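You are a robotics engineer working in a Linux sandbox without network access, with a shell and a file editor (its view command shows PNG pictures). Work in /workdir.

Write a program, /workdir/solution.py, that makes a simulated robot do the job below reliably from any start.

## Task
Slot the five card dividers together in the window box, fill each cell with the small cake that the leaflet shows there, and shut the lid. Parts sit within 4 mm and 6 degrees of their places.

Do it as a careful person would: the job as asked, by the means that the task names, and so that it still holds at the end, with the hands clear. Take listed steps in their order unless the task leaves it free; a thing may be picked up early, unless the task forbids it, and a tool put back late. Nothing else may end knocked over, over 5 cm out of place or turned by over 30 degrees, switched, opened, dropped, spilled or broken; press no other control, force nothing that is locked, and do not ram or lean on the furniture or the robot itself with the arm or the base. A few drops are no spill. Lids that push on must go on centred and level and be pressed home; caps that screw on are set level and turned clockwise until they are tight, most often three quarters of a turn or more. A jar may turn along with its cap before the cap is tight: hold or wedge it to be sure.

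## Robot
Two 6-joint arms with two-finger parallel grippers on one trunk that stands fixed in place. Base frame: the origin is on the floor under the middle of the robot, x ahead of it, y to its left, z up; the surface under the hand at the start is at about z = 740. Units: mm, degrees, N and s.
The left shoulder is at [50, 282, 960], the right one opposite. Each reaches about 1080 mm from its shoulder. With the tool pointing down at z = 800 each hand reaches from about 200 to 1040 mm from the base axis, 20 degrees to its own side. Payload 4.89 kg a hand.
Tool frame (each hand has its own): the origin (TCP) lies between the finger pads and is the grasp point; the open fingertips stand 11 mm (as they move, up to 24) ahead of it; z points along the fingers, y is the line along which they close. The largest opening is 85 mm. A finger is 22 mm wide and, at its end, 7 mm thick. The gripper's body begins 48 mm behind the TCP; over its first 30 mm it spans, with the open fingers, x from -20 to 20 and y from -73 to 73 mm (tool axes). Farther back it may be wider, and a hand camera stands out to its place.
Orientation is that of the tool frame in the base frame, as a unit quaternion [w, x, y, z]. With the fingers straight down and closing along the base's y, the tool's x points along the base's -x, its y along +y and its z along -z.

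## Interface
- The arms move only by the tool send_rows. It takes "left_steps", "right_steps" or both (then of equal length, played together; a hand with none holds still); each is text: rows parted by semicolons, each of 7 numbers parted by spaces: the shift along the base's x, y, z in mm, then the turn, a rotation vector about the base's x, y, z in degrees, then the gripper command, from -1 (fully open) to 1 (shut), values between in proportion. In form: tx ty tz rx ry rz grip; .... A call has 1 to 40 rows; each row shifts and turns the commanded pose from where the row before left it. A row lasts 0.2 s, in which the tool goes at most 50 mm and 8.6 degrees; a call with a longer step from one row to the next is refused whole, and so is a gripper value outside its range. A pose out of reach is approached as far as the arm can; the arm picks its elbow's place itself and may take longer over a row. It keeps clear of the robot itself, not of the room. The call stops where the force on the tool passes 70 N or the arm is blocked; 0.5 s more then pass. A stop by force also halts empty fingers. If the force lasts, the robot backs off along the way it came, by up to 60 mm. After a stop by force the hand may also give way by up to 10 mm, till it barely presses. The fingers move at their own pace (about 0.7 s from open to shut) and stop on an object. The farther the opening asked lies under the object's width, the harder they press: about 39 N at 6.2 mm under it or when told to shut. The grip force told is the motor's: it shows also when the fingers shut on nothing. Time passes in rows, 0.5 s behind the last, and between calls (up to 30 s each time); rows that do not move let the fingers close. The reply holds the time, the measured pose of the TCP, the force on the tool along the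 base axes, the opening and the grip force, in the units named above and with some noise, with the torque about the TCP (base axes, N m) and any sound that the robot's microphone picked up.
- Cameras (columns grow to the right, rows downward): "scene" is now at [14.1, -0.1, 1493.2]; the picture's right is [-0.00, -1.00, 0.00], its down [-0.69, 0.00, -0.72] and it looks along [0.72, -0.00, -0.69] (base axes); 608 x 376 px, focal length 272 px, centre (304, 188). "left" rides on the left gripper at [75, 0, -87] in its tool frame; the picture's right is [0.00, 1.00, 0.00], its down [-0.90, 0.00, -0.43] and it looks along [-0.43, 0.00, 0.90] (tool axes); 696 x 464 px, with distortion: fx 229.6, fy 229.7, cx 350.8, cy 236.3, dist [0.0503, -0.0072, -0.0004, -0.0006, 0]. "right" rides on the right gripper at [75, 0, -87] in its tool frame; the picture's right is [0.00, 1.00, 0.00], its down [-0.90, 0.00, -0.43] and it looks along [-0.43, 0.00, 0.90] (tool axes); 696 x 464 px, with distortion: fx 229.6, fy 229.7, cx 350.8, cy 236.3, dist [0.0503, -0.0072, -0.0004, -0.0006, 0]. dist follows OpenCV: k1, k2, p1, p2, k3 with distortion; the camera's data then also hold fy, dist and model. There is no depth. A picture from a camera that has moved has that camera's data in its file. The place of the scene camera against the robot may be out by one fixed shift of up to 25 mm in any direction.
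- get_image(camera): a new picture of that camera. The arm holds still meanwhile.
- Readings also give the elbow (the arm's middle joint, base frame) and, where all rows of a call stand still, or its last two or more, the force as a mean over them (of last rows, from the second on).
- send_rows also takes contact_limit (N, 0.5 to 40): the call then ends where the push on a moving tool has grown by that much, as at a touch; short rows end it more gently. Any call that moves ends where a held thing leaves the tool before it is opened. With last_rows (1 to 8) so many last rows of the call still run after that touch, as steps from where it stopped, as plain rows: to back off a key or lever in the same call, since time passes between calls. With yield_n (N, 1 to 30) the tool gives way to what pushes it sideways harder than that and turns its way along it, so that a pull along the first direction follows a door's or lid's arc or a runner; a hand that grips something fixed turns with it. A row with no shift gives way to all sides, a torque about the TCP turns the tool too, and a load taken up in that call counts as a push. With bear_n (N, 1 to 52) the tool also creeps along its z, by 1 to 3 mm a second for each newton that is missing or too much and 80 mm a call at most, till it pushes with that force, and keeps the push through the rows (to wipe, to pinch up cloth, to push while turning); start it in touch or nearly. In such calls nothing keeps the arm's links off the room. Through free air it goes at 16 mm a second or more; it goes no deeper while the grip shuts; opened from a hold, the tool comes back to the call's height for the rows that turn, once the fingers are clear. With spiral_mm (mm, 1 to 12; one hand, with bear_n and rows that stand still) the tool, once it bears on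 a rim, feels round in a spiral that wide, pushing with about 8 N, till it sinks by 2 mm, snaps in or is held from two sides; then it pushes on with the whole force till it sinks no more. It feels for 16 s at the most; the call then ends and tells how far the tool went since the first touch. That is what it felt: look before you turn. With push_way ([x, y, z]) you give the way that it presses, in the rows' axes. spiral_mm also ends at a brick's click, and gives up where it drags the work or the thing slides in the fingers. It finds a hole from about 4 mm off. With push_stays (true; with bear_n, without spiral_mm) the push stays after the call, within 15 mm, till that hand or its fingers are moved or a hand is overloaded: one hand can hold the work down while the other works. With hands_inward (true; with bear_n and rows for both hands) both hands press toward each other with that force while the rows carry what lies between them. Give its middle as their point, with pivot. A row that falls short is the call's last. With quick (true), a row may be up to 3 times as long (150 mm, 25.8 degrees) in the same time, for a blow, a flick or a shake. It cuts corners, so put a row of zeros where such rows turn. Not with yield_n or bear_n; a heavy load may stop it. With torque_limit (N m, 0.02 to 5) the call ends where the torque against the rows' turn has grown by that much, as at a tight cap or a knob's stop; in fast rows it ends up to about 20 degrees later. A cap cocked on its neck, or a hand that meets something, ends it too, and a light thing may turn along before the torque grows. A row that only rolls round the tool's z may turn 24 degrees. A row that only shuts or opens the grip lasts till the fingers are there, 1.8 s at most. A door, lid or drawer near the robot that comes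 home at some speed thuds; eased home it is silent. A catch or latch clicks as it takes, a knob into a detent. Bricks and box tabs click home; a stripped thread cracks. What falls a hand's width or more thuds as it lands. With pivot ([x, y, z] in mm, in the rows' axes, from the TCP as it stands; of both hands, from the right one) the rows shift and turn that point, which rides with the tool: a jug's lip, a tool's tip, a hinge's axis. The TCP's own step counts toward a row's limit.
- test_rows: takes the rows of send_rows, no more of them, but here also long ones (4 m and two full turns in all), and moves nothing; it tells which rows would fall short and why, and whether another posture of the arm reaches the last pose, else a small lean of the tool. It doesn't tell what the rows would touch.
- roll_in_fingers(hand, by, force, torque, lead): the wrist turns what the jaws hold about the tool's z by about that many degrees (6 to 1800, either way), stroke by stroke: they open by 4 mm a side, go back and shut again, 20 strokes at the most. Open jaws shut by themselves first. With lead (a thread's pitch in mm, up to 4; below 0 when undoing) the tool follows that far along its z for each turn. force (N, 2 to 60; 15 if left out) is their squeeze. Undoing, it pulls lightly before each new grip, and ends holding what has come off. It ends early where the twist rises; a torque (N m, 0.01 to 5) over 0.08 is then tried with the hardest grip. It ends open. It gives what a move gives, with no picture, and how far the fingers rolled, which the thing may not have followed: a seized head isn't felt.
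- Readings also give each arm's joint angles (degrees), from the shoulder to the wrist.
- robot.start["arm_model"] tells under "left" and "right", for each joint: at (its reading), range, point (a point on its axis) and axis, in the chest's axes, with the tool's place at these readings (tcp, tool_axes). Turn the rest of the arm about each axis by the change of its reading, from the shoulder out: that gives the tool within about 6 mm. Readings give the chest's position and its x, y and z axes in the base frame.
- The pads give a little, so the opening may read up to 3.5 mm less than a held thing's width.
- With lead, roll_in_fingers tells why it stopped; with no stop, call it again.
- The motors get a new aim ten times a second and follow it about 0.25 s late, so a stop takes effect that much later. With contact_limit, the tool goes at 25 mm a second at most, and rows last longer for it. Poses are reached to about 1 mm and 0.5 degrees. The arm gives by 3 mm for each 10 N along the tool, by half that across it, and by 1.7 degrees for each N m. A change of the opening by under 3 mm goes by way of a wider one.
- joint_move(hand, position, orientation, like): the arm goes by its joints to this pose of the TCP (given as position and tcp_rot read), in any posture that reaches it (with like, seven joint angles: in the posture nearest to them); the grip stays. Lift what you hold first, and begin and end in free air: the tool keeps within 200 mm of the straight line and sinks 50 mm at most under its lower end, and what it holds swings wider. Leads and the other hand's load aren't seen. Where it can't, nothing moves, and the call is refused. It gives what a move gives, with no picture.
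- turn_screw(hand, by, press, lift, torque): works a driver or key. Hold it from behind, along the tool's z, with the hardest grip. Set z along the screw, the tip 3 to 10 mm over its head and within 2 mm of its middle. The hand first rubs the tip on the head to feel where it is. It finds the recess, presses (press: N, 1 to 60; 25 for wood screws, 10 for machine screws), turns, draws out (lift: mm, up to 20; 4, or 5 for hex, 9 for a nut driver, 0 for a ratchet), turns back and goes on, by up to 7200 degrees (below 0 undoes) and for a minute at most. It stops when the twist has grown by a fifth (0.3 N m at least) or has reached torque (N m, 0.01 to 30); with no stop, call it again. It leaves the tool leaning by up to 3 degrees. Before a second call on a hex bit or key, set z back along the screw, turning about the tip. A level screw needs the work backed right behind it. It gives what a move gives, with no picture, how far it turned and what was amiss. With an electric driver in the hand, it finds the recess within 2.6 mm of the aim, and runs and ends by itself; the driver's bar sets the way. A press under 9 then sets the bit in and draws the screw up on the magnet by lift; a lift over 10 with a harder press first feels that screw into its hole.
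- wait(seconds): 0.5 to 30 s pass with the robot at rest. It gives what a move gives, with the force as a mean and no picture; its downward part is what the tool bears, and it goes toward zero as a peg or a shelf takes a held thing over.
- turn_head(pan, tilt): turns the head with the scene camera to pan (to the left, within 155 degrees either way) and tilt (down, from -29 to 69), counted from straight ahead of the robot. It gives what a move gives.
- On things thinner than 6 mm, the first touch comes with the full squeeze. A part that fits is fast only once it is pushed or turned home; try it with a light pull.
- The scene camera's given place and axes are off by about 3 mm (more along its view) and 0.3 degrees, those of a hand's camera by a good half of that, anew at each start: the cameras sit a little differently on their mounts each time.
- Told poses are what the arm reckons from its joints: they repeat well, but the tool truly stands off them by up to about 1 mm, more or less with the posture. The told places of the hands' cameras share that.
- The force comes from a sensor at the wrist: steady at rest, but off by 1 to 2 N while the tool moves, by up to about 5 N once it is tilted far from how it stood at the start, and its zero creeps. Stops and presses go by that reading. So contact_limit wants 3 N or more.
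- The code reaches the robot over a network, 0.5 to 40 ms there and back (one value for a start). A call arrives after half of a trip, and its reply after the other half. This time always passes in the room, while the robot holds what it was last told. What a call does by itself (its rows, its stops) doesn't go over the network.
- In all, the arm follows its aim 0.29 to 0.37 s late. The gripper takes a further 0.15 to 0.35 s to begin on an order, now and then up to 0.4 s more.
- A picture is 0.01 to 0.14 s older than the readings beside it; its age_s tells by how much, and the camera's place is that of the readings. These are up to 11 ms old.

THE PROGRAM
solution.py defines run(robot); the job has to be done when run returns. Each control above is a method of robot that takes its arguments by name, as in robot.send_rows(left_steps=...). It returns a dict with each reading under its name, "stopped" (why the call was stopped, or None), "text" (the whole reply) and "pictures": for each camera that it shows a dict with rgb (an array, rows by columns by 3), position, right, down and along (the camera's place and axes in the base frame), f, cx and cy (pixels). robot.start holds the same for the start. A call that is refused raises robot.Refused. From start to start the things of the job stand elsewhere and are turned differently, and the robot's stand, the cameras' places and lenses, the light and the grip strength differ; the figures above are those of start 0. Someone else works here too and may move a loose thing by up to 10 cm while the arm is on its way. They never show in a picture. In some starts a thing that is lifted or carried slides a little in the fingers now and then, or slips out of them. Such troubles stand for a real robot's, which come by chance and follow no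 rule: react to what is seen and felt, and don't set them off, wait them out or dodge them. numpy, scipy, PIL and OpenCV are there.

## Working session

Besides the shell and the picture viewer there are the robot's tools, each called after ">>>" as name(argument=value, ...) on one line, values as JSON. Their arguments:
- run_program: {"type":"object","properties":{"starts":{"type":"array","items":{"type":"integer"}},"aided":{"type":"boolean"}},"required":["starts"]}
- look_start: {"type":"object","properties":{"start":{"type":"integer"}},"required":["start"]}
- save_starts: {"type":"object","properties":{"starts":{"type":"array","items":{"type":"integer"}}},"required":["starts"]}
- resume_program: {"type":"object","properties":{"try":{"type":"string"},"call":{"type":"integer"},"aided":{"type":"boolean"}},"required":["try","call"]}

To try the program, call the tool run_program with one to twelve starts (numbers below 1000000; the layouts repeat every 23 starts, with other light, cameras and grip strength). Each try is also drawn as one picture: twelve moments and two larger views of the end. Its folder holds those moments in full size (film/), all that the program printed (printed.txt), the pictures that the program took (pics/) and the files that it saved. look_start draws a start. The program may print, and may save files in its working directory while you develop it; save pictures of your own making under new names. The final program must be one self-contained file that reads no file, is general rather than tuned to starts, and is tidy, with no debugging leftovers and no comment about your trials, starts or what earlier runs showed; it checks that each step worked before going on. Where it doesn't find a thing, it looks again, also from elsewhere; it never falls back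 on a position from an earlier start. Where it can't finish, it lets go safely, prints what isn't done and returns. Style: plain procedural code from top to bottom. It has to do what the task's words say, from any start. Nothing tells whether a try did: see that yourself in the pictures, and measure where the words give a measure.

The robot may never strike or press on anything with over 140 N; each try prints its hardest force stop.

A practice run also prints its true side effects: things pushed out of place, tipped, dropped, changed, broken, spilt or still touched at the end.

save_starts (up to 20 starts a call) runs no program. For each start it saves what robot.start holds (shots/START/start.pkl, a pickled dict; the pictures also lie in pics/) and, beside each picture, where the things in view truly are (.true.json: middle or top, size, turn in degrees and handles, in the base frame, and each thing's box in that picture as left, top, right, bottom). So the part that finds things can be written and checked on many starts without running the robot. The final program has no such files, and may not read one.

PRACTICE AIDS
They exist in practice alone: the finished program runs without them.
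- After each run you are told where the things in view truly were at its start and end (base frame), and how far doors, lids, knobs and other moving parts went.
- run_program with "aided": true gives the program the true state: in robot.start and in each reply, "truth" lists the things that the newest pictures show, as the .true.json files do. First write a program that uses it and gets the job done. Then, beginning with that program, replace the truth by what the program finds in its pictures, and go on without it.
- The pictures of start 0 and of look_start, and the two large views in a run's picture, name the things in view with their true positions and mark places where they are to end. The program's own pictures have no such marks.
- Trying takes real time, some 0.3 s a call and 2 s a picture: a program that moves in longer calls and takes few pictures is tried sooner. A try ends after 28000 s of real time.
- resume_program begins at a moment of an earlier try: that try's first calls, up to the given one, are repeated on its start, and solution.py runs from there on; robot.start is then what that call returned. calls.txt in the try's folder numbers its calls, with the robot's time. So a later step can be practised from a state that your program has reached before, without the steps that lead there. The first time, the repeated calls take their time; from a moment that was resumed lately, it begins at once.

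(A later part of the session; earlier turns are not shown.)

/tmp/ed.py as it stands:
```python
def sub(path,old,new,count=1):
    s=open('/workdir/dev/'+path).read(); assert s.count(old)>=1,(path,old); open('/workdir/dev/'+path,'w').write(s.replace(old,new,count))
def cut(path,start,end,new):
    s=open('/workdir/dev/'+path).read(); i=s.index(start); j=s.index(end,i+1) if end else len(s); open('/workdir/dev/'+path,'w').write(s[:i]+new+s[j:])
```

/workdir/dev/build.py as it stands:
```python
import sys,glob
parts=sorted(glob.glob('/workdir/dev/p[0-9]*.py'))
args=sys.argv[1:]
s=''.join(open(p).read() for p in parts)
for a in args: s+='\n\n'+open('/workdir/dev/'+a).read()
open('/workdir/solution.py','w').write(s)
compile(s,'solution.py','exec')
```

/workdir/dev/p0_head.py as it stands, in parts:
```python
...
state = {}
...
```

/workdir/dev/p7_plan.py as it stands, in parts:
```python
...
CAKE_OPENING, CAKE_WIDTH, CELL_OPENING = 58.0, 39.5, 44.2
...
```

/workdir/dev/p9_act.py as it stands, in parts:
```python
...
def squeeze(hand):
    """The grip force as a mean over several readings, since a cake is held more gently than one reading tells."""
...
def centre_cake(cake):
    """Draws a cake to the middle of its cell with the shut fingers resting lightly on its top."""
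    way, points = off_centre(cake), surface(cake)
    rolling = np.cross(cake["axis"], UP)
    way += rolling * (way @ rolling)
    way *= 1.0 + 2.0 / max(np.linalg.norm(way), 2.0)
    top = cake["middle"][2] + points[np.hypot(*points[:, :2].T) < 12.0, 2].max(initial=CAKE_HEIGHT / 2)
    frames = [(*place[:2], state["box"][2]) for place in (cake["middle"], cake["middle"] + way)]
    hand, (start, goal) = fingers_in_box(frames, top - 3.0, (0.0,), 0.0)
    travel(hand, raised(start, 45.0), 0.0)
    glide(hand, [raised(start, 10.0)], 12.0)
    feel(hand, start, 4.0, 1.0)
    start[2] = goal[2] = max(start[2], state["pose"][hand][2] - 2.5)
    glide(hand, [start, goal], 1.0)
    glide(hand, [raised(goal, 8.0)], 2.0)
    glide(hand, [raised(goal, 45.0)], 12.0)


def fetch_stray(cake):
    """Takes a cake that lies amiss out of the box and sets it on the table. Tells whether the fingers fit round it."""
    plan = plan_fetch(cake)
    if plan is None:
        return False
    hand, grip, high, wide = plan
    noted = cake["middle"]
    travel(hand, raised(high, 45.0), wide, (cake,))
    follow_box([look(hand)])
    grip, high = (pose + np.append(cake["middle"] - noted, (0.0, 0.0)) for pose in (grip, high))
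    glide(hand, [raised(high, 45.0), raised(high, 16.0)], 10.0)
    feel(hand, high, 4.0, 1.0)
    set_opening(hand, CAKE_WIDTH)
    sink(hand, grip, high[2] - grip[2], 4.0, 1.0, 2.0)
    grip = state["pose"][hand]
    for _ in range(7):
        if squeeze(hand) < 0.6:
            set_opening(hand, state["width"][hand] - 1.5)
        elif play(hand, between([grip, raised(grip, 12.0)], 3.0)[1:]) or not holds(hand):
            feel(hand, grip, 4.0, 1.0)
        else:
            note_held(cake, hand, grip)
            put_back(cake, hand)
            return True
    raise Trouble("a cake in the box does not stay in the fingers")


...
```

```bash
cd /workdir; cat dev/p8_look.py
```

```text
# ---------------------------------------------------------------- looking round

CAMERA, SIGHT = np.array([75.0, 0.0, -87.0]), np.array([-0.26, 0.0, 0.966])
SURVEYS = (((740, 380, 1010, 0, 10), (890, 380, 1010, 0, 10), (880, 120, 1010, 0, 10), (740, 120, 1010, 0, 10)),
           ((700, 470, 980, 30, 0), (880, 470, 980, 30, 25), (930, 250, 980, -30, 25), (900, 20, 980, -40, 25),
            (720, 20, 980, -60, 5), (680, 250, 980, 0, 0)))


def look(hand):
    """A picture by the hand's camera, taken once the arm has come to rest."""
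    rest(hand)
    shot = state["robot"].get_image(camera=hand)["pictures"][hand]
    return make_view(hand, shot, measured(hand), opening(hand))


def viewpoints(target, distances, yaws, pitches):
    """Tool poses whose camera faces a point, whether each hand can take them, and whether the lid is in between."""
    choices = combinations(distances, yaws, pitches)
    poses = np.column_stack([np.zeros((len(choices), 3)), choices[:, 1:]])
    sights = tool_axes(poses) @ SIGHT * choices[:, :1]
    poses[:, :3] = target - sights - tool_axes(poses) @ CAMERA
    lines = target - sights[:, None] * np.linspace(0.15, 1.0, 30)[:, None]
    good = {hand: room_along(hand, poses[:, None], 85.0, obstacles()) > 15.0 for hand in SIDE}
    return poses, good, gaps(lines, 12.0, lid_blocks(state["box"], state["lid"])) < 0.0


def views_of(target, distance, count, hands=tuple(SIDE)):
    """Pictures of a point: one from as steeply above as can be, the others from directions far apart."""
    poses, good, hidden = viewpoints(target, [distance], np.arange(-150.0, 151.0, 30.0), (-15.0, 0.0, 15.0, 25.0))
    hand = max(hands, key=lambda hand: good[hand].sum())
    if not good[hand].any():
        raise Trouble("no hand gets a view of %s" % np.round(target))
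    costs = 0.001 * abs(poses[:, 3]) + 0.5 * hidden + 1e3 * ~good[hand]
    ways, views = tool_axes(poses) @ SIGHT, []
    merits, apart = -3.0 * ways[:, 2], np.full(len(poses), 2.0)
    for _ in range(count):
        best = np.argmax(merits - costs)
        travel(hand, poses[best], None if state["held"][hand] else 85.0)
        views.append(look(hand))
        merits = apart = np.minimum(apart, np.linalg.norm(ways - ways[best], axis=1))
    return views


def survey(stations):
    """Pictures of the table by both hands, from these poses of the left hand and their mirror images."""
    views = []
    for hand, side in SIDE.items():
        own = []
        for station in stations:
            pose = within_reach(hand, np.multiply(station, (1, side, 1, side, 1)))
            while clearance(hand, pose, 85.0, room_blocks())[0] < 25.0:
                pose[:2] -= (5.0, 15.0)
            travel(hand, pose, 85.0)
            own.append(look(hand))
        if hand not in state["white"]:
            calibrate_camera(hand, own)
        views += own
    return views


def read_leaflet():
    """Notes which kind of cake the leaflet shows in each cell. Tells whether it could be read."""
    foot = np.array([*state["board"][:2] + (395.0, -100.0), TABLE_Z + 20.0])
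    poses, good, hidden = viewpoints(foot, np.arange(340.0, 700.0, 40.0), np.arange(-45.0, 46.0, 7.5),
                                     np.arange(15.0, 46.0, 5.0))
    costs = np.linalg.norm(poses[:, :3] - foot, axis=1) + 2.0 * abs(poses[:, 3]) + 500.0 * hidden
    costs, readings = costs + 1e6 * ~(good["left"] | good["right"]), []
    while costs.min() < 1e6 and len(readings) < 8 and min(readings, default=[1.0])[0] > 0.1:
        best = costs.argmin()
        hand = "right" if good["right"][best] else "left"
        travel(hand, poses[best], 85.0)
        readings.append(min(map(read_panel, leaflet_panels(look(hand))), default=(1e3, [])))
        costs += 400.0 * (np.linalg.norm(poses[:, :3] - poses[best, :3], axis=1) < 100.0)
    miss, kinds = min(readings, default=(1e3, []))
    state["kinds"] = kinds if miss < 0.17 else []
    return miss < 0.17


def settled(views, cake):
    """A nearly upright cake stands on the board or on the table, or it leans on the board's edge."""
    if tilt_of(cake) > 45.0:
        return cake
    local = to_frame(state["board"], cake["middle"])[:2]
    beyond = abs(local) - BOARD_HALF
    ways = [(ground(cake["middle"]) + CAKE_HEIGHT / 2, UP)]
    if -8.0 < beyond.max() < 30.0:
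        outward = turn_z(state["board"][2])[:2, beyond.argmax()] * np.sign(local[beyond.argmax()])
        ways = [(TABLE_Z + CAKE_HEIGHT / 2, UP), (BOARD_Z + CAKE_HEIGHT / 2, UP),
                (TABLE_Z + rest_height(LEANING), leaned(LEANING * outward))]
    near = nearest_views(views, cake["middle"], 4)
    fits = [fit_level(near, dict(cake, middle=np.append(cake["middle"][:2], z), axis=axis)) for z, axis in ways]
    return max(fits, key=lambda fit: fit["quality"])


def note_cakes(views):
    """Notes the cakes that are not yet in their cells. Tells whether all ten are known."""
    state["cakes"] = cakes = cakes_at("cell")
    found = [settled(views, cake) for cake in find_cakes(views)]
    for cake in sorted(found, key=lambda cake: cake["kind"] is None):
        if len(cakes) < len(CELLS) and (cake["kind"] is None or sum(cake["kind"] == c["kind"] for c in cakes) < 2):
            cakes.append(cake)
    return len(cakes) == len(CELLS)


def look_round():
    """Finds the board, the box, the cards and the cakes, from more places if need be. Tells whether it saw all."""
    views = []
    for stations in SURVEYS:
        views += survey(stations)
        board = state["board"] if "board" in state else find_board(views)
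        box = find_box(views)
        if board is None or box is None:
            continue
        state["board"] = board
        note_box(box)
        state["cards"] = state["cards"] or find_cards(views)
        if state["cards"] and note_cakes(views):
            return True
    if not state["cards"]:
        raise Trouble("the box and the dividers are not all to be seen")
    return False


def note_box(box):
    """Notes where the box stands, and with it the cakes in it."""
    old = state.get("box", box)
    state["box"] = np.array([*box[:2], old[2] + wrap(box[2] - old[2])])
    for cake in cakes_at("cell", "astray"):
        cake["middle"] = to_world(box, to_frame(old, cake["middle"]))


def follow_box(views, spread=4.0):
    """Corrects the box's place from its rim in these views."""
    box, quality = fit_frame(views, rim_pairs(), state["box"], spread, spread / 3.0)
    if quality < 0.27:
        raise Trouble("the box is not where it was")
    note_box(box)


def box_stays(hand, view):
    """Tells whether the box is where it was. If not, the hand finds it anew from higher up, with what it holds."""
    try:
        follow_box([view])
        return True
    except Trouble:
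        glide(hand, [within_reach(hand, raised(state["pose"][hand], RIM_Z + 170.0 - state["pose"][hand][2]))])
    box = find_box(views_of(to_world(state["box"], (0, 0, RIM_Z)), 290.0, 2, [hand]))
    if box is None or np.linalg.norm(box[:2] - state["box"][:2]) + abs(wrap(box[2] - state["box"][2])) < 2.0:
        raise Trouble("the box is not to be seen")
    note_box(box)
    return False


def carried(cake, pose):
    """A held cake as it lies when the tool is in this pose."""
    turn = tool_axes(pose) @ tool_axes(cake["grip"]).T
    return dict(cake, middle=pose[:3] + turn @ (cake["middle"] - cake["grip"][:3]), axis=turn @ cake["axis"])


def note_card(card, views):
    """Notes from the brown edge of its top whether a card is in its seat, loose beside or above it, or not there."""
    home, top, end = seat(card, state["box"]), FLOOR_Z + CARD_HEIGHT, card["length"] / 2 - 8.0
    view = min(views, key=lambda view: abs(to_frame(home, view["place"])[1]))
    far = -np.copysign(CARD_THICK / 2, to_frame(home, view["place"])[1])
    red, blue, _ = tones(view)
    pairs, short = edge((-end, far, top), (end, far, top), (0, -0.8 * far, 0), end / 20), card["length"] == SHORT_CARD
    frame, quality = fit_frame([dict(view, grey=red - blue)], pairs, home, 6.0, 14.0 if short else 6.0)
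    beside = not short and abs(to_frame(home, to_world(frame, pairs[[0, -1], 0]))[:, 1] - far / 5).max() > 3.8
    if card["where"] != "box":
        card["where"] = "lost" if quality < 0.18 else "loose" if beside or card["proud"] > 7.0 else "box"
    loose = card["where"] == "loose" and beside
    card["off"] = (frame - home) * (loose, loose, loose or short) * (quality >= 0.18)


def nearest_cell(cake):
    return int(np.argmin(np.linalg.norm(to_world(state["box"], CELLS) - cake["middle"], axis=1)))


def off_centre(cake):
    """The level way from a cake to the middle of its cell; for a stray, on a little, to make room by the walls."""
    middle = CELLS[nearest_cell(cake)] * ((0.98, 0.92, 1.0) if cake["where"] == "astray" else 1.0)
    return (to_world(state["box"], middle) - cake["middle"]) * (1.0, 1.0, 0.0)


def note_standing(cake, views):
    """Notes just where a cake stands in its cell, or that it stands there no more."""
    near = nearest_views(views, cake["middle"], 4)
    upright = fit_level(near, cake, 5.0)
    toppled = fit_colour(near, upright, True)
    cake["middle"] = upright["middle"]
    if upright["quality"] < 0.3 or (tilt_of(toppled) > 45.0 and toppled["quality"] > upright["quality"] + 0.05):
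        cake["where"] = "lost"


def note_stray(cake, views):
    """Notes a cake found in the box: as in its place if it stands upright in a finished cell of its kind."""
    state["cakes"].append(cake)
    if cake["middle"][2] > CELLS[0, 2] + 8.0:
        return
    cake["middle"][2] = CELLS[0, 2] + 2.0
    if tilt_of(cake) < 45.0:
        cake.update(middle=cake["middle"] - 2.0 * UP, axis=UP)
        cake.update(fit_level(nearest_views(views, cake["middle"], 4), cake, 3.0), cell=nearest_cell(cake))
        if len(cards_at("box")) == len(state["cards"]) and state["kinds"][cake["cell"]] == cake["kind"]:
            cake["where"] = "cell"


def look_into_box():
    """Notes how the cards and the cakes lie in the box."""
    views = [views_of(to_world(state["box"], (x, 0.0, RIM_Z - 12.0)), 190.0, 1)[0] for x in (-90.0, 0.0, 90.0)]
    follow_box(views)
    for card in cards_at("box", "loose", "lost"):
        note_card(card, views)
    views += views_of(to_world(state["box"], (0.0, 0.0, RIM_Z - 12.0)), 230.0, 3)[1:]
    for cake in cakes_at("cell"):
        note_standing(cake, views)
    state["cakes"] = cakes_at("table", "cell")
    for cake in find_strays(views):
        note_stray(cake, views)


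def lid_angle(views):
    """How far the lid stands open, from the dark front bar of its frame."""
    def shown(angle, shift):
        bar = lid_point(np.linspace(-130, 130, 14)[:, None], np.array([120.0, 124.0, 128.0, 111.0]), 0.0, angle)
        return share(views, "lid", to_world(state["box"], bar + [0.0, shift, 0.0])).mean(0) @ (1, 1, 1, -3) / 3.0

    quality, angle = max((shown(angle, shift) - 0.01 * abs(shift), angle) for angle in np.arange(0.0, 70.0, 1.5)
                         for shift in np.arange(-6.0, 6.1, 1.5))
    return angle if quality > 0.5 else LID_OPEN


def inspect(cake):
    """Looks at a cake on the table from three sides, and notes how it lies and of which kind it is."""
    views = views_of(cake["middle"], 220.0, 3)
    cake["where"] = "sought"
    found = [fit for fit in find_cakes(views, cake["middle"]) if apart_from(fit["middle"], cakes_at("table"))]
    if found:
        nearest = min(found, key=lambda fit: np.linalg.norm(fit["middle"] - cake["middle"]))
        cake.update(settled(views, nearest))
    cake["where"] = "table"
    if not found:
        raise Trouble("a cake is not where it was")
```

```bash
cd /workdir; cat > /tmp/e1.py <<'EOF'
import sys; sys.path.insert(0,'/tmp')
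from ed import *
sub('p9_act.py','way *= 1.0 + 2.0 / max(np.linalg.norm(way), 2.0)','way *= 1.0 + 1.0 / max(np.linalg.norm(way), 2.0)')
sub('p9_act.py','''    for _ in range(7):
        if squeeze(hand) < 0.6:
''','''    for tries in range(9):
        if state["width"][hand] > CAKE_WIDTH - 5.0 and (squeeze(hand) < 0.6 or tries == 4):
''')
EOF
python3 /tmp/e1.py; python3 dev/build.py x_log.py
```

```text
(no output)
```

>>> run_program(starts=[165,166,167,168,169,170,171,172,173,174,175,176], aided=true)

```text
start 165: the program ran to its end; ended at 4862 s after 2805 calls; force stops 0; side effects: none; picture: runs/037_start165/film.png
truly, at the start (base frame, mm): window box middle [866.0, -70.0, 775.0], turned -90.0 degrees; long divider middle [788.0, -260.0, 766.0], turned 0.0 degrees; short divider middle [713.0, -298.0, 766.0], turned 0.0 degrees; short divider middle [713.0, -336.0, 766.0], turned 0.0 degrees; short divider middle [713.0, -374.0, 766.0], turned 0.0 degrees; short divider middle [713.0, -412.0, 766.0], turned 0.0 degrees; steamed cake middle [640.0, 98.0, 771.0], turned -146.0 degrees; steamed cake middle [756.0, 72.0, 771.0], turned -11.0 degrees; sesame ball middle [718.0, -487.0, 759.0], turned -157.0 degrees; sesame ball middle [748.0, 324.0, 759.0], turned -33.0 degrees; coconut cake middle [740.0, -21.0, 771.0], turned -29.0 degrees; coconut cake middle [755.0, -90.0, 771.0], turned -18.0 degrees; chocolate cake middle [911.0, 262.0, 771.0], turned -174.0 degrees; chocolate cake middle [915.0, 201.0, 771.0], turned 83.0 degrees; yam cake middle [982.0, -454.0, 759.0], turned -53.0 degrees; yam cake middle [817.0, -379.0, 771.0], turned -42.0 degrees
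truly, at the end (base frame, mm): window box middle [733.0, -49.0, 775.0], turned -159.0 degrees; long divider middle [733.0, -49.0, 769.0], turned 21.0 degrees; short divider middle [818.0, -17.0, 769.0], turned -69.0 degrees; short divider middle [761.0, -39.0, 769.0], turned -73.0 degrees; short divider middle [705.0, -60.0, 769.0], turned -69.0 degrees; short divider middle [649.0, -81.0, 769.0], turned -80.0 degrees; steamed cake middle [832.0, 22.0, 774.0], turned -80.0 degrees; steamed cake middle [856.0, -36.0, 774.0], turned -6.0 degrees; sesame ball middle [778.0, 2.0, 774.0], turned 150.0 degrees; sesame ball middle [800.0, -58.0, 774.0], turned -55.0 degrees; coconut cake middle [722.0, -20.0, 774.0], turned 139.0 degrees; coconut cake middle [743.0, -78.0, 774.0], turned -74.0 degrees; chocolate cake middle [688.0, -100.0, 774.0], turned -154.0 degrees; chocolate cake middle [668.0, -41.0, 774.0], turned 27.0 degrees; yam cake middle [629.0, -120.0, 774.0], turned -170.0 degrees; yam cake middle [609.0, -63.0, 774.0], turned 147.0 degrees
Trouble: the left hand was stopped: stopped in row 10 (left hand): the held thing left the tool; the commanded pose is now the measured one
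Trouble: the right hand was stopped: stopped in row 30 (right hand): the held thing left the tool; the commanded pose is now the measured one
Trouble: things in the box do not stay in their places
Trouble: things in the box do not stay in their places
Trouble: things in the box do not stay in their places
Trouble: things in the box do not stay in their places
Trouble: things in the box do not stay in their places
Trouble: things in the box do not stay in their places
Trouble: things in the box do not stay in their places
Given up: things in the box do not stay in their places. Not done: 0 dividers, 0 cakes and the lid.

start 166: the program ran to its end; ended at 1067 s after 709 calls; force stops 0; side effects: none; picture: runs/037_start166/film.png
truly, at the start (base frame, mm): window box middle [893.0, 76.0, 775.0], turned 1.0 degrees; long divider middle [888.0, -160.0, 766.0], turned 0.0 degrees; short divider middle [813.0, -198.0, 766.0], turned 0.0 degrees; short divider middle [813.0, -236.0, 766.0], turned 0.0 degrees; short divider middle [813.0, -274.0, 766.0], turned 0.0 degrees; short divider middle [813.0, -312.0, 766.0], turned 0.0 degrees; steamed cake middle [754.0, 331.0, 771.0], turned -13.0 degrees; steamed cake middle [928.0, 423.0, 759.0], turned -84.0 degrees; sesame ball middle [923.0, -402.0, 759.0], turned 110.0 degrees; sesame ball middle [1014.0, 470.0, 761.0], turned 63.0 degrees; coconut cake middle [734.0, 410.0, 764.0], turned -108.0 degrees; coconut cake middle [806.0, -361.0, 759.0], turned -118.0 degrees; chocolate cake middle [808.0, 210.0, 771.0], turned 67.0 degrees; chocolate cake middle [961.0, 316.0, 771.0], turned 24.0 degrees; yam cake middle [912.0, -297.0, 771.0], turned -178.0 degrees; yam cake middle [862.0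, -35.0, 771.0], turned 109.0 degrees
truly, at the end (base frame, mm): window box middle [796.0, 45.0, 775.0], turned -78.0 degrees; long divider middle [796.0, 45.0, 769.0], turned -78.0 degrees; short divider middle [777.0, 134.0, 769.0], turned 12.0 degrees; short divider middle [790.0, 75.0, 769.0], turned 11.0 degrees; short divider middle [802.0, 16.0, 769.0], turned 12.0 degrees; short divider middle [814.0, -43.0, 769.0], turned 11.0 degrees; steamed cake middle [802.0, 169.0, 774.0], turned 45.0 degrees; steamed cake middle [741.0, 155.0, 774.0], turned 91.0 degrees; sesame ball middle [814.0, 111.0, 774.0], turned 106.0 degrees; sesame ball middle [753.0, 97.0, 774.0], turned -86.0 degrees; coconut cake middle [828.0, 51.0, 774.0], turned -109.0 degrees; coconut cake middle [767.0, 40.0, 774.0], turned 178.0 degrees; chocolate cake middle [840.0, -8.0, 774.0], turned 165.0 degrees; chocolate cake middle [777.0, -21.0, 774.0], turned 21.0 degrees; yam cake middle [852.0, -67.0, 774.0], turned 148.0 degrees; yam cake middle [790.0, -78.0, 774.0], turned -17.0 degrees
truly, parts that move: window box lid turns from 0 (shut) to 125 (open) degrees: 125.7 at the start, 125.7 to 126.8 on the way, 126.8 at the end; door turns from 0 (shut) to 100 (open) degrees: 0 at the start, 0 to 0 on the way, 0 at the end
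Trouble: a cake is not where it was

start 167: the program ran to its end; ended at 2411 s after 1551 calls; force stops 0; side effects: kue talam0 on the floor; picture: runs/037_start167/film.png
truly, at the start (base frame, mm): window box middle [917.0, -137.0, 775.0], turned 175.0 degrees; long divider middle [788.0, -260.0, 766.0], turned 0.0 degrees; short divider middle [713.0, -298.0, 766.0], turned 0.0 degrees; short divider middle [713.0, -336.0, 766.0], turned 0.0 degrees; short divider middle [713.0, -374.0, 766.0], turned 0.0 degrees; short divider middle [713.0, -412.0, 766.0], turned 0.0 degrees; steamed cake middle [715.0, -57.0, 771.0], turned 170.0 degrees; steamed cake middle [638.0, 250.0, 771.0], turned 156.0 degrees; sesame ball middle [918.0, -351.0, 771.0], turned -78.0 degrees; sesame ball middle [1020.0, 199.0, 759.0], turned -97.0 degrees; coconut cake middle [851.0, 217.0, 771.0], turned 60.0 degrees; coconut cake middle [674.0, -146.0, 771.0], turned 73.0 degrees; chocolate cake middle [867.0, 362.0, 759.0], turned -98.0 degrees; chocolate cake middle [756.0, 259.0, 771.0], turned 82.0 degrees; yam cake middle [649.0, -465.0, 759.0], turned 134.0 degrees; yam cake middle [785.0, -22.0, 771.0], turned 105.0 degrees
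truly, at the end (base frame, mm): window box middle [786.0, -13.0, 775.0], turned 136.0 degrees; long divider middle [786.0, -13.0, 769.0], turned -44.0 degrees; short divider middle [851.0, -76.0, 769.0], turned 46.0 degrees; short divider middle [807.0, -34.0, 769.0], turned 46.0 degrees; short divider middle [765.0, 8.0, 769.0], turned 46.0 degrees; short divider middle [721.0, 50.0, 769.0], turned 46.0 degrees; steamed cake middle [851.0, -116.0, 774.0], turned 81.0 degrees; steamed cake middle [895.0, -74.0, 774.0], turned 156.0 degrees; sesame ball middle [808.0, -78.0, 774.0], turned -179.0 degrees; sesame ball middle [850.0, -32.0, 774.0], turned -20.0 degrees; coconut cake middle [765.0, -36.0, 774.0], turned -80.0 degrees; coconut cake middle [808.0, 10.0, 774.0], turned 90.0 degrees; chocolate cake middle [722.0, 6.0, 774.0], turned -4.0 degrees; chocolate cake middle [765.0, 52.0, 774.0], turned 96.0 degrees; yam cake middle [421.0, -244.0, 21.0], turned -10.0 degrees; yam cake middle [678.0, 47.0, 774.0], turned -78.0 degrees
truly, parts that move: door lever turns from 0 (shut) to 40 (open) degrees: -0 at the start, -0 to -0 on the way, -0 at the end; door turns from 0 (shut) to 100 (open) degrees: 0 at the start, 0 to 0 on the way, 0 at the end; window box lid turns from 0 (shut) to 125 (open) degrees: 127.5 at the start, 127.5 to 127.6 on the way, 127.6 at the end
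Trouble: a cake is not where it was
Trouble: the right hand was stopped: stopped in row 20 (right hand): the held thing left the tool; the commanded pose is now the measured one
Trouble: the left hand was stopped: stopped in row 11 (left hand): the held thing left the tool; the commanded pose is now the measured one
Trouble: the right hand was stopped: stopped in row 10 (right hand): the held thing left the tool; the commanded pose is now the measured one
Trouble: no yam cake can be brought to its cell
Trouble: no yam cake can be brought to its cell
Trouble: no yam cake can be brought to its cell
Trouble: no yam cake can be brought to its cell
Trouble: no yam cake can be brought to its cell
Trouble: no yam cake can be brought to its cell
Trouble: no yam cake can be brought to its cell
Given up: no yam cake can be brought to its cell. Not done: 0 dividers, 1 cakes and the lid.

start 168: the program ran to its end; ended at 2504 s after 1777 calls; force stops 0; side effects: kue onde1 broken; picture: runs/037_start168/film.png
truly, at the start (base frame, mm): window box middle [912.0, 142.0, 775.0], turned 4.0 degrees; long divider middle [838.0, -110.0, 766.0], turned 0.0 degrees; short divider middle [763.0, -148.0, 766.0], turned 0.0 degrees; short divider middle [763.0, -186.0, 766.0], turned 0.0 degrees; short divider middle [763.0, -224.0, 766.0], turned 0.0 degrees; short divider middle [763.0, -262.0, 766.0], turned 0.0 degrees; steamed cake middle [896.0, 461.0, 759.0], turned 167.0 degrees; steamed cake middle [827.0, 513.0, 759.0], turned -10.0 degrees; sesame ball middle [801.0, -2.0, 771.0], turned 2.0 degrees; sesame ball middle [741.0, 259.0, 771.0], turned 133.0 degrees; coconut cake middle [869.0, 353.0, 771.0], turned 159.0 degrees; coconut cake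 middle [916.0, 24.0, 771.0], turned -94.0 degrees; chocolate cake middle [711.0, 158.0, 771.0], turned 150.0 degrees; chocolate cake middle [720.0, 376.0, 771.0], turned 59.0 degrees; yam cake middle [978.0, -300.0, 759.0], turned 18.0 degrees; yam cake middle [733.0, -57.0, 771.0], turned -167.0 degrees
truly, at the end (base frame, mm): window box middle [775.0, 107.0, 775.0], turned -69.0 degrees; long divider middle [775.0, 108.0, 769.0], turned -69.0 degrees; short divider middle [742.0, 192.0, 769.0], turned 9.0 degrees; short divider middle [764.0, 137.0, 769.0], turned 27.0 degrees; short divider middle [786.0, 80.0, 769.0], turned 21.0 degrees; short divider middle [808.0, 24.0, 769.0], turned 21.0 degrees; steamed cake middle [759.0, 233.0, 774.0], turned -50.0 degrees; steamed cake middle [702.0, 209.0, 774.0], turned 109.0 degrees; sesame ball middle [701.0, -2.0, 771.0], turned -18.0 degrees; sesame ball middle [717.0, 155.0, 776.0], turned 158.0 degrees; coconut cake middle [869.0, 353.0, 771.0], turned 159.0 degrees; coconut cake middle [945.0, 392.0, 771.0], turned -94.0 degrees; chocolate cake middle [724.0, 481.0, 759.0], turned 150.0 degrees; chocolate cake middle [720.0, 376.0, 771.0], turned 59.0 degrees; yam cake middle [978.0, -300.0, 759.0], turned 18.0 degrees; yam cake middle [733.0, -57.0, 771.0], turned -167.0 degrees
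truly, parts that move: window box lid turns from 0 (shut) to 125 (open) degrees: 126.5 at the start, 126.5 to 127.9 on the way, 127.9 at the end; door turns from 0 (shut) to 100 (open) degrees: 0 at the start, 0 to 0 on the way, 0 at the end
Trouble: the right hand was stopped: stopped in row 2 (right hand): the held thing left the tool; the commanded pose is now the measured one
Trouble: the left hand was stopped: stopped in row 11 (left hand): the held thing left the tool; the commanded pose is now the measured one
Trouble: a cake in the box does not stay in the fingers
Trouble: a cake in the box does not stay in the fingers
Trouble: a cake in the box does not stay in the fingers
Trouble: a cake is not where it was
Trouble: a cake is not where it was
Trouble: a cake in the box does not stay in the fingers
Trouble: a cake in the box does not stay in the fingers
Given up: a cake in the box does not stay in the fingers. Not done: 0 dividers, 8 cakes and the lid.

start 169: the program ran to its end; ended at 1277 s after 834 calls; force stops 0; side effects: none; picture: runs/037_start169/film.png
truly, at the start (base frame, mm): window box middle [889.0, 68.0, 775.0], turned 89.0 degrees; long divider middle [788.0, -160.0, 766.0], turned 0.0 degrees; short divider middle [713.0, -198.0, 766.0], turned 0.0 degrees; short divider middle [713.0, -236.0, 766.0], turned 0.0 degrees; short divider middle [713.0, -274.0, 766.0], turned 0.0 degrees; short divider middle [713.0, -312.0, 766.0], turned 0.0 degrees; steamed cake middle [656.0, 381.0, 771.0], turned -1.0 degrees; steamed cake middle [640.0, 232.0, 771.0], turned -166.0 degrees; sesame ball middle [903.0, -220.0, 771.0], turned -143.0 degrees; sesame ball middle [760.0, 370.0, 771.0], turned -116.0 degrees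; coconut cake middle [692.0, 31.0, 771.0], turned 123.0 degrees; coconut cake middle [808.0, -362.0, 759.0], turned 22.0 degrees; chocolate cake middle [1019.0, 334.0, 759.0], turned -171.0 degrees; chocolate cake middle [850.0, 348.0, 771.0], turned 79.0 degrees; yam cake middle [730.0, -362.0, 759.0], turned 155.0 degrees; yam cake middle [974.0, -331.0, 759.0], turned -78.0 degrees
truly, at the end (base frame, mm): window box middle [728.0, 45.0, 775.0], turned 99.0 degrees; long divider middle [728.0, 46.0, 769.0], turned -81.0 degrees; short divider middle [743.0, -43.0, 769.0], turned 10.0 degrees; short divider middle [733.0, 17.0, 769.0], turned 9.0 degrees; short divider middle [723.0, 76.0, 769.0], turned 9.0 degrees; short divider middle [714.0, 135.0, 769.0], turned 9.0 degrees; steamed cake middle [717.0, -77.0, 774.0], turned -126.0 degrees; steamed cake middle [778.0, -68.0, 774.0], turned -140.0 degrees; sesame ball middle [769.0, -8.0, 774.0], turned -150.0 degrees; sesame ball middle [707.0, -17.0, 774.0], turned 102.0 degrees; coconut cake middle [699.0, 41.0, 774.0], turned -177.0 degrees; coconut cake middle [759.0, 51.0, 774.0], turned -29.0 degrees; chocolate cake middle [750.0, 111.0, 774.0], turned -163.0 degrees; chocolate cake middle [689.0, 99.0, 774.0], turned -62.0 degrees; yam cake middle [678.0, 160.0, 774.0], turned -2.0 degrees; yam cake middle [738.0, 169.0, 774.0], turned -26.0 degrees
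Trouble: the cake has slid in the fingers or out of them
Trouble: the cake has slid in the fingers or out of them
Trouble: the left hand was stopped: stopped in row 10 (left hand): the held thing left the tool; the commanded pose is now the measured one

start 170: the program ran to its end; ended at 1102 s after 718 calls; force stops 0; side effects: none; picture: runs/037_start170/film.png
truly, at the start (base frame, mm): window box middle [866.0, -20.0, 775.0], turned -90.0 degrees; long divider middle [788.0, -210.0, 766.0], turned 0.0 degrees; short divider middle [713.0, -248.0, 766.0], turned 0.0 degrees; short divider middle [713.0, -286.0, 766.0], turned 0.0 degrees; short divider middle [713.0, -324.0, 766.0], turned 0.0 degrees; short divider middle [713.0, -362.0, 766.0], turned 0.0 degrees; steamed cake middle [681.0, 308.0, 771.0], turned 154.0 degrees; steamed cake middle [637.0, 7.0, 771.0], turned -41.0 degrees; sesame ball middle [882.0, -434.0, 759.0], turned -140.0 degrees; sesame ball middle [729.0, 87.0, 771.0], turned 53.0 degrees; coconut cake middle [940.0, 317.0, 771.0], turned -136.0 degrees; coconut cake middle [665.0, -131.0, 771.0], turned -25.0 degrees; chocolate cake middle [673.0, 204.0, 771.0], turned -104.0 degrees; chocolate cake middle [758.0, 183.0, 771.0], turned 166.0 degrees; yam cake middle [917.0, -270.0, 771.0], turned 8.0 degrees; yam cake middle [742.0, -77.0, 771.0], turned 164.0 degrees
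truly, at the end (base frame, mm): window box middle [818.0, 12.0, 775.0], turned -109.0 degrees; long divider middle [818.0, 13.0, 769.0], turned 71.0 degrees; short divider middle [848.0, 97.0, 769.0], turned -19.0 degrees; short divider middle [828.0, 41.0, 769.0], turned -19.0 degrees; short divider middle [809.0, -15.0, 769.0], turned -19.0 degrees; short divider middle [788.0, -72.0, 769.0], turned -20.0 degrees; steamed cake middle [887.0, 115.0, 774.0], turned 179.0 degrees; steamed cake middle [829.0, 135.0, 774.0], turned 76.0 degrees; sesame ball middle [809.0, 80.0, 774.0], turned -146.0 degrees; sesame ball middle [867.0, 57.0, 774.0], turned 52.0 degrees; coconut cake middle [848.0, 3.0, 774.0], turned -140.0 degrees; coconut cake middle [788.0, 23.0, 774.0], turned -30.0 degrees; chocolate cake middle [828.0, -55.0, 774.0], turned -106.0 degrees; chocolate cake middle [769.0, -34.0, 774.0], turned 153.0 degrees; yam cake middle [807.0, -109.0, 774.0], turned -53.0 degrees; yam cake middle [749.0, -90.0, 774.0], turned 13.0 degrees
Trouble: the right hand was stopped: stopped in row 2 (right hand): the held thing left the tool; the commanded pose is now the measured one
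Trouble: the cake has slid in the fingers or out of them
Trouble: the right hand was stopped: stopped in row 7 (right hand): the held thing left the tool; the commanded pose is now the measured one

start 171: the program ran to its end; ended at 1435 s after 920 calls; force stops 0; side effects: none; picture: runs/037_start171/film.png
truly, at the start (base frame, mm): window box middle [862.0, -63.0, 775.0], turned -90.0 degrees; long divider middle [786.0, -254.0, 766.0], turned 0.0 degrees; short divider middle [711.0, -292.0, 766.0], turned 0.0 degrees; short divider middle [711.0, -330.0, 766.0], turned 0.0 degrees; short divider middle [712.0, -368.0, 766.0], turned 0.0 degrees; short divider middle [712.0, -406.0, 766.0], turned 0.0 degrees; steamed cake middle [642.0, 279.0, 771.0], turned -24.0 degrees; steamed cake middle [660.0, -92.0, 771.0], turned 63.0 degrees; sesame ball middle [842.0, -508.0, 759.0], turned -94.0 degrees; sesame ball middle [916.0, 363.0, 759.0], turned 82.0 degrees; coconut cake middle [759.0, 210.0, 771.0], turned -127.0 degrees; coconut cake middle [901.0, -443.0, 759.0], turned 0.0 degrees; chocolate cake middle [737.0, -24.0, 771.0], turned 52.0 degrees; chocolate cake middle [771.0, 316.0, 759.0], turned -55.0 degrees; yam cake middle [728.0, -163.0, 771.0], turned 119.0 degrees; yam cake middle [1024.0, -338.0, 759.0], turned -52.0 degrees
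truly, at the end (base frame, mm): window box middle [780.0, 11.0, 775.0], turned -69.0 degrees; long divider middle [780.0, 11.0, 769.0], turned -69.0 degrees; short divider middle [748.0, 95.0, 769.0], turned 21.0 degrees; short divider middle [770.0, 39.0, 769.0], turned 21.0 degrees; short divider middle [791.0, -17.0, 769.0], turned 20.0 degrees; short divider middle [812.0, -73.0, 769.0], turned 21.0 degrees; steamed cake middle [710.0, 112.0, 774.0], turned -49.0 degrees; steamed cake middle [766.0, 132.0, 774.0], turned 146.0 degrees; sesame ball middle [787.0, 79.0, 774.0], turned -97.0 degrees; sesame ball middle [729.0, 55.0, 774.0], turned 17.0 degrees; coconut cake middle [809.0, 20.0, 774.0], turned -75.0 degrees; coconut cake middle [751.0, -1.0, 774.0], turned -75.0 degrees; chocolate cake middle [772.0, -57.0, 774.0], turned 59.0 degrees; chocolate cake middle [831.0, -35.0, 774.0], turned 25.0 degrees; yam cake middle [794.0, -113.0, 774.0], turned 0.0 degrees; yam cake middle [854.0, -90.0, 774.0], turned -41.0 degrees
Trouble: the right hand was stopped: stopped in row 1 (right hand): the held thing left the tool; the commanded pose is now the measured one
Trouble: the right hand was stopped: stopped in row 13 (right hand): the held thing left the tool; the commanded pose is now the measured one
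Trouble: a cake is not where it was

start 172: the program ran to its end; ended at 1288 s after 847 calls; force stops 0; side effects: none; picture: runs/037_start172/film.png
truly, at the start (base frame, mm): window box middle [900.0, 110.0, 775.0], turned -94.0 degrees; long divider middle [790.0, -161.0, 766.0], turned 0.0 degrees; short divider middle [715.0, -198.0, 766.0], turned 0.0 degrees; short divider middle [715.0, -236.0, 766.0], turned 0.0 degrees; short divider middle [714.0, -274.0, 766.0], turned 0.0 degrees; short divider middle [714.0, -312.0, 766.0], turned 0.0 degrees; steamed cake middle [760.0, 189.0, 771.0], turned -76.0 degrees; steamed cake middle [665.0, 158.0, 771.0], turned -55.0 degrees; sesame ball middle [718.0, -119.0, 771.0], turned 1.0 degrees; sesame ball middle [636.0, 266.0, 771.0], turned -20.0 degrees; coconut cake middle [744.0, 96.0, 771.0], turned -117.0 degrees; coconut cake middle [799.0, -405.0, 759.0], turned 49.0 degrees; chocolate cake middle [743.0, 339.0, 771.0], turned -86.0 degrees; chocolate cake middle [754.0, 22.0, 771.0], turned 160.0 degrees; yam cake middle [907.0, -264.0, 771.0], turned 58.0 degrees; yam cake middle [935.0, -380.0, 759.0], turned 141.0 degrees
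truly, at the end (base frame, mm): window box middle [741.0, 64.0, 775.0], turned -172.0 degrees; long divider middle [740.0, 65.0, 769.0], turned 8.0 degrees; short divider middle [830.0, 77.0, 769.0], turned -82.0 degrees; short divider middle [770.0, 68.0, 769.0], turned -82.0 degrees; short divider middle [710.0, 60.0, 769.0], turned -83.0 degrees; short divider middle [651.0, 53.0, 769.0], turned -85.0 degrees; steamed cake middle [864.0, 51.0, 774.0], turned -115.0 degrees; steamed cake middle [856.0, 111.0, 774.0], turned 59.0 degrees; sesame ball middle [796.0, 103.0, 774.0], turned 69.0 degrees; sesame ball middle [803.0, 42.0, 774.0], turned -72.0 degrees; coconut cake middle [737.0, 95.0, 774.0], turned -50.0 degrees; coconut cake middle [744.0, 34.0, 774.0], turned 3.0 degrees; chocolate cake middle [685.0, 24.0, 774.0], turned -110.0 degrees; chocolate cake middle [676.0, 87.0, 774.0], turned 93.0 degrees; yam cake middle [619.0, 81.0, 774.0], turned -163.0 degrees; yam cake middle [625.0, 18.0, 774.0], turned 17.0 degrees
Trouble: the right hand was stopped: stopped in row 3 (right hand): the held thing left the tool; the commanded pose is now the measured one
Trouble: the left hand was stopped: stopped in row 14 (left hand): the held thing left the tool; the commanded pose is now the measured one
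Trouble: a cake is not where it was
Trouble: the right hand was stopped: stopped in row 8 (right hand): the held thing left the tool; the commanded pose is now the measured one

start 173: the program ran to its end; ended at 1043 s after 694 calls; force stops 0; side effects: none; picture: runs/037_start173/film.png
truly, at the start (base frame, mm): window box middle [866.0, 130.0, 775.0], turned -90.0 degrees; long divider middle [788.0, -60.0, 766.0], turned 0.0 degrees; short divider middle [713.0, -98.0, 766.0], turned 0.0 degrees; short divider middle [713.0, -136.0, 766.0], turned 0.0 degrees; short divider middle [713.0, -174.0, 766.0], turned 0.0 degrees; short divider middle [713.0, -212.0, 766.0], turned 0.0 degrees; steamed cake middle [794.0, 338.0, 771.0], turned -49.0 degrees; steamed cake middle [766.0, 211.0, 771.0], turned -6.0 degrees; sesame ball middle [676.0, 52.0, 771.0], turned 179.0 degrees; sesame ball middle [940.0, 349.0, 771.0], turned 150.0 degrees; coconut cake middle [685.0, 177.0, 771.0], turned 129.0 degrees; coconut cake middle [900.0, -177.0, 771.0], turned 94.0 degrees; chocolate cake middle [631.0, 525.0, 761.0], turned -2.0 degrees; chocolate cake middle [675.0, 392.0, 771.0], turned 107.0 degrees; yam cake middle [760.0, 65.0, 771.0], turned -122.0 degrees; yam cake middle [908.0, -257.0, 759.0], turned -173.0 degrees
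truly, at the end (base frame, mm): window box middle [771.0, 132.0, 775.0], turned -70.0 degrees; long divider middle [772.0, 132.0, 769.0], turned -70.0 degrees; short divider middle [740.0, 216.0, 769.0], turned 20.0 degrees; short divider middle [761.0, 160.0, 769.0], turned 20.0 degrees; short divider middle [783.0, 104.0, 769.0], turned 21.0 degrees; short divider middle [804.0, 48.0, 769.0], turned 20.0 degrees; steamed cake middle [701.0, 234.0, 774.0], turned 107.0 degrees; steamed cake middle [759.0, 255.0, 774.0], turned 57.0 degrees; sesame ball middle [779.0, 199.0, 774.0], turned -131.0 degrees; sesame ball middle [721.0, 177.0, 774.0], turned 174.0 degrees; coconut cake middle [743.0, 121.0, 774.0], turned 132.0 degrees; coconut cake middle [801.0, 143.0, 774.0], turned 101.0 degrees; chocolate cake middle [764.0, 65.0, 774.0], turned -106.0 degrees; chocolate cake middle [822.0, 87.0, 774.0], turned 110.0 degrees; yam cake middle [783.0, 8.0, 774.0], turned 76.0 degrees; yam cake middle [842.0, 29.0, 774.0], turned 99.0 degrees
Trouble: the left hand was stopped: stopped in row 4 (left hand): the held thing left the tool; the commanded pose is now the measured one

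start 174: the program ran to its end; ended at 4499 s after 2665 calls; force stops 0; side effects: none; picture: runs/037_start174/film.png
truly, at the start (base frame, mm): window box middle [912.0, 29.0, 775.0], turned 69.0 degrees; long divider middle [788.0, -160.0, 766.0], turned 0.0 degrees; short divider middle [713.0, -198.0, 766.0], turned 0.0 degrees; short divider middle [713.0, -236.0, 766.0], turned 0.0 degrees; short divider middle [713.0, -274.0, 766.0], turned 0.0 degrees; short divider middle [713.0, -312.0, 766.0], turned 0.0 degrees; steamed cake middle [814.0, 352.0, 771.0], turned -101.0 degrees; steamed cake middle [652.0, -74.0, 771.0], turned -81.0 degrees; sesame ball middle [882.0, -401.0, 759.0], turned -174.0 degrees; sesame ball middle [660.0, 415.0, 759.0], turned -67.0 degrees; coconut cake middle [872.0, 246.0, 771.0], turned 133.0 degrees; coconut cake middle [950.0, -370.0, 759.0], turned -124.0 degrees; chocolate cake middle [709.0, 62.0, 771.0], turned -74.0 degrees; chocolate cake middle [906.0, 346.0, 771.0], turned -129.0 degrees; yam cake middle [998.0, -239.0, 759.0], turned -33.0 degrees; yam cake middle [732.0, -384.0, 759.0], turned 120.0 degrees
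truly, at the end (base frame, mm): window box middle [759.0, 59.0, 775.0], turned -21.0 degrees; long divider middle [759.0, 59.0, 769.0], turned -21.0 degrees; short divider middle [675.0, 92.0, 769.0], turned 69.0 degrees; short divider middle [731.0, 70.0, 769.0], turned 69.0 degrees; short divider middle [787.0, 48.0, 769.0], turned 58.0 degrees; short divider middle [843.0, 26.0, 769.0], turned 68.0 degrees; steamed cake middle [658.0, 131.0, 774.0], turned 15.0 degrees; steamed cake middle [638.0, 74.0, 774.0], turned 125.0 degrees; sesame ball middle [691.0, 51.0, 774.0], turned -110.0 degrees; sesame ball middle [714.0, 110.0, 774.0], turned 30.0 degrees; coconut cake middle [770.0, 88.0, 774.0], turned -130.0 degrees; coconut cake middle [746.0, 31.0, 774.0], turned -70.0 degrees; chocolate cake middle [804.0, 8.0, 774.0], turned -19.0 degrees; chocolate cake middle [826.0, 65.0, 774.0], turned -88.0 degrees; yam cake middle [998.0, -239.0, 759.0], turned -33.0 degrees; yam cake middle [732.0, -384.0, 759.0], turned 120.0 degrees
truly, parts that move: window box lid turns from 0 (shut) to 125 (open) degrees: 125.7 at the start, 125.7 to 129.1 on the way, 129.1 at the end; door turns from 0 (shut) to 100 (open) degrees: 0 at the start, 0 to 0 on the way, 0 at the end; door lever turns from 0 (shut) to 40 (open) degrees: -0 at the start, -0 to -0 on the way, -0 at the end
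Trouble: the right hand was stopped: stopped in row 19 (right hand): the held thing left the tool; the commanded pose is now the measured one
Trouble: the left hand was stopped: stopped in row 20 (left hand): the held thing left the tool; the commanded pose is now the measured one
Trouble: things in the box do not stay in their places
Trouble: things in the box do not stay in their places
Trouble: things in the box do not stay in their places
Trouble: things in the box do not stay in their places
Trouble: things in the box do not stay in their places
Trouble: things in the box do not stay in their places
Trouble: things in the box do not stay in their places
Given up: things in the box do not stay in their places. Not done: 0 dividers, 2 cakes and the lid.

start 175: the program ran to its end; ended at 1013 s after 644 calls; force stops 0; side effects: none; picture: runs/037_start175/film.png
truly, at the start (base frame, mm): window box middle [934.0, 29.0, 775.0], turned 128.0 degrees; long divider middle [788.0, -160.0, 766.0], turned 0.0 degrees; short divider middle [713.0, -198.0, 766.0], turned 0.0 degrees; short divider middle [713.0, -236.0, 766.0], turned 0.0 degrees; short divider middle [713.0, -274.0, 766.0], turned 0.0 degrees; short divider middle [713.0, -312.0, 766.0], turned 0.0 degrees; steamed cake middle [640.0, 409.0, 759.0], turned 123.0 degrees; steamed cake middle [637.0, 21.0, 771.0], turned -40.0 degrees; sesame ball middle [744.0, -45.0, 771.0], turned 46.0 degrees; sesame ball middle [748.0, 366.0, 771.0], turned 4.0 degrees; coconut cake middle [658.0, -67.0, 771.0], turned 53.0 degrees; coconut cake middle [865.0, -397.0, 759.0], turned -151.0 degrees; chocolate cake middle [918.0, 427.0, 761.0], turned -5.0 degrees; chocolate cake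 middle [758.0, 245.0, 771.0], turned 64.0 degrees; yam cake middle [739.0, -378.0, 759.0], turned 145.0 degrees; yam cake middle [636.0, -371.0, 759.0], turned -148.0 degrees
truly, at the end (base frame, mm): window box middle [774.0, 135.0, 775.0], turned 149.0 degrees; long divider middle [774.0, 136.0, 769.0], turned -31.0 degrees; short divider middle [852.0, 90.0, 769.0], turned -121.0 degrees; short divider middle [800.0, 120.0, 769.0], turned -121.0 degrees; short divider middle [748.0, 151.0, 769.0], turned -121.0 degrees; short divider middle [696.0, 181.0, 769.0], turned 59.0 degrees; steamed cake middle [862.0, 48.0, 774.0], turned 93.0 degrees; steamed cake middle [893.0, 100.0, 774.0], turned -24.0 degrees; sesame ball middle [842.0, 131.0, 774.0], turned 62.0 degrees; sesame ball middle [810.0, 77.0, 774.0], turned -86.0 degrees; coconut cake middle [758.0, 109.0, 774.0], turned -35.0 degrees; coconut cake middle [790.0, 163.0, 774.0], turned -120.0 degrees; chocolate cake middle [737.0, 192.0, 774.0], turned 18.0 degrees; chocolate cake middle [707.0, 140.0, 774.0], turned -28.0 degrees; yam cake middle [656.0, 170.0, 774.0], turned -20.0 degrees; yam cake middle [686.0, 223.0, 774.0], turned -42.0 degrees
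Trouble: a cake is not where it was

start 176: the program ran to its end; ended at 1179 s after 802 calls; force stops 0; side effects: none; picture: runs/037_start176/film.png
truly, at the start (base frame, mm): window box middle [822.0, 27.0, 775.0], turned 157.0 degrees; long divider middle [788.0, -160.0, 766.0], turned 0.0 degrees; short divider middle [713.0, -198.0, 766.0], turned 0.0 degrees; short divider middle [713.0, -236.0, 766.0], turned 0.0 degrees; short divider middle [713.0, -274.0, 766.0], turned 0.0 degrees; short divider middle [713.0, -312.0, 766.0], turned 0.0 degrees; steamed cake middle [895.0, 415.0, 759.0], turned -116.0 degrees; steamed cake middle [732.0, 411.0, 764.0], turned 170.0 degrees; sesame ball middle [920.0, -373.0, 759.0], turned 130.0 degrees; sesame ball middle [1016.0, 351.0, 759.0], turned -99.0 degrees; coconut cake middle [709.0, 341.0, 771.0], turned -4.0 degrees; coconut cake middle [712.0, -393.0, 759.0], turned -171.0 degrees; chocolate cake middle [1024.0, 281.0, 761.0], turned -114.0 degrees; chocolate cake middle [812.0, 414.0, 759.0], turned -24.0 degrees; yam cake middle [852.0, -262.0, 771.0], turned 161.0 degrees; yam cake middle [812.0, -383.0, 759.0], turned -44.0 degrees
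truly, at the end (base frame, mm): window box middle [748.0, 63.0, 775.0], turned 168.0 degrees; long divider middle [749.0, 63.0, 769.0], turned -12.0 degrees; short divider middle [837.0, 44.0, 769.0], turned -102.0 degrees; short divider middle [779.0, 57.0, 769.0], turned 78.0 degrees; short divider middle [720.0, 69.0, 769.0], turned 78.0 degrees; short divider middle [661.0, 82.0, 769.0], turned 78.0 degrees; steamed cake middle [860.0, 10.0, 774.0], turned -113.0 degrees; steamed cake middle [872.0, 69.0, 774.0], turned -158.0 degrees; sesame ball middle [801.0, 21.0, 774.0], turned 54.0 degrees; sesame ball middle [813.0, 81.0, 774.0], turned -16.0 degrees; coconut cake middle [742.0, 33.0, 774.0], turned -76.0 degrees; coconut cake middle [757.0, 93.0, 774.0], turned -121.0 degrees; chocolate cake middle [696.0, 107.0, 774.0], turned 136.0 degrees; chocolate cake middle [684.0, 46.0, 774.0], turned -39.0 degrees; yam cake middle [638.0, 120.0, 774.0], turned -74.0 degrees; yam cake middle [624.0, 58.0, 774.0], turned 132.0 degrees
Trouble: a cake is not where it was
Trouble: the cake is not to be seen in its cell
```

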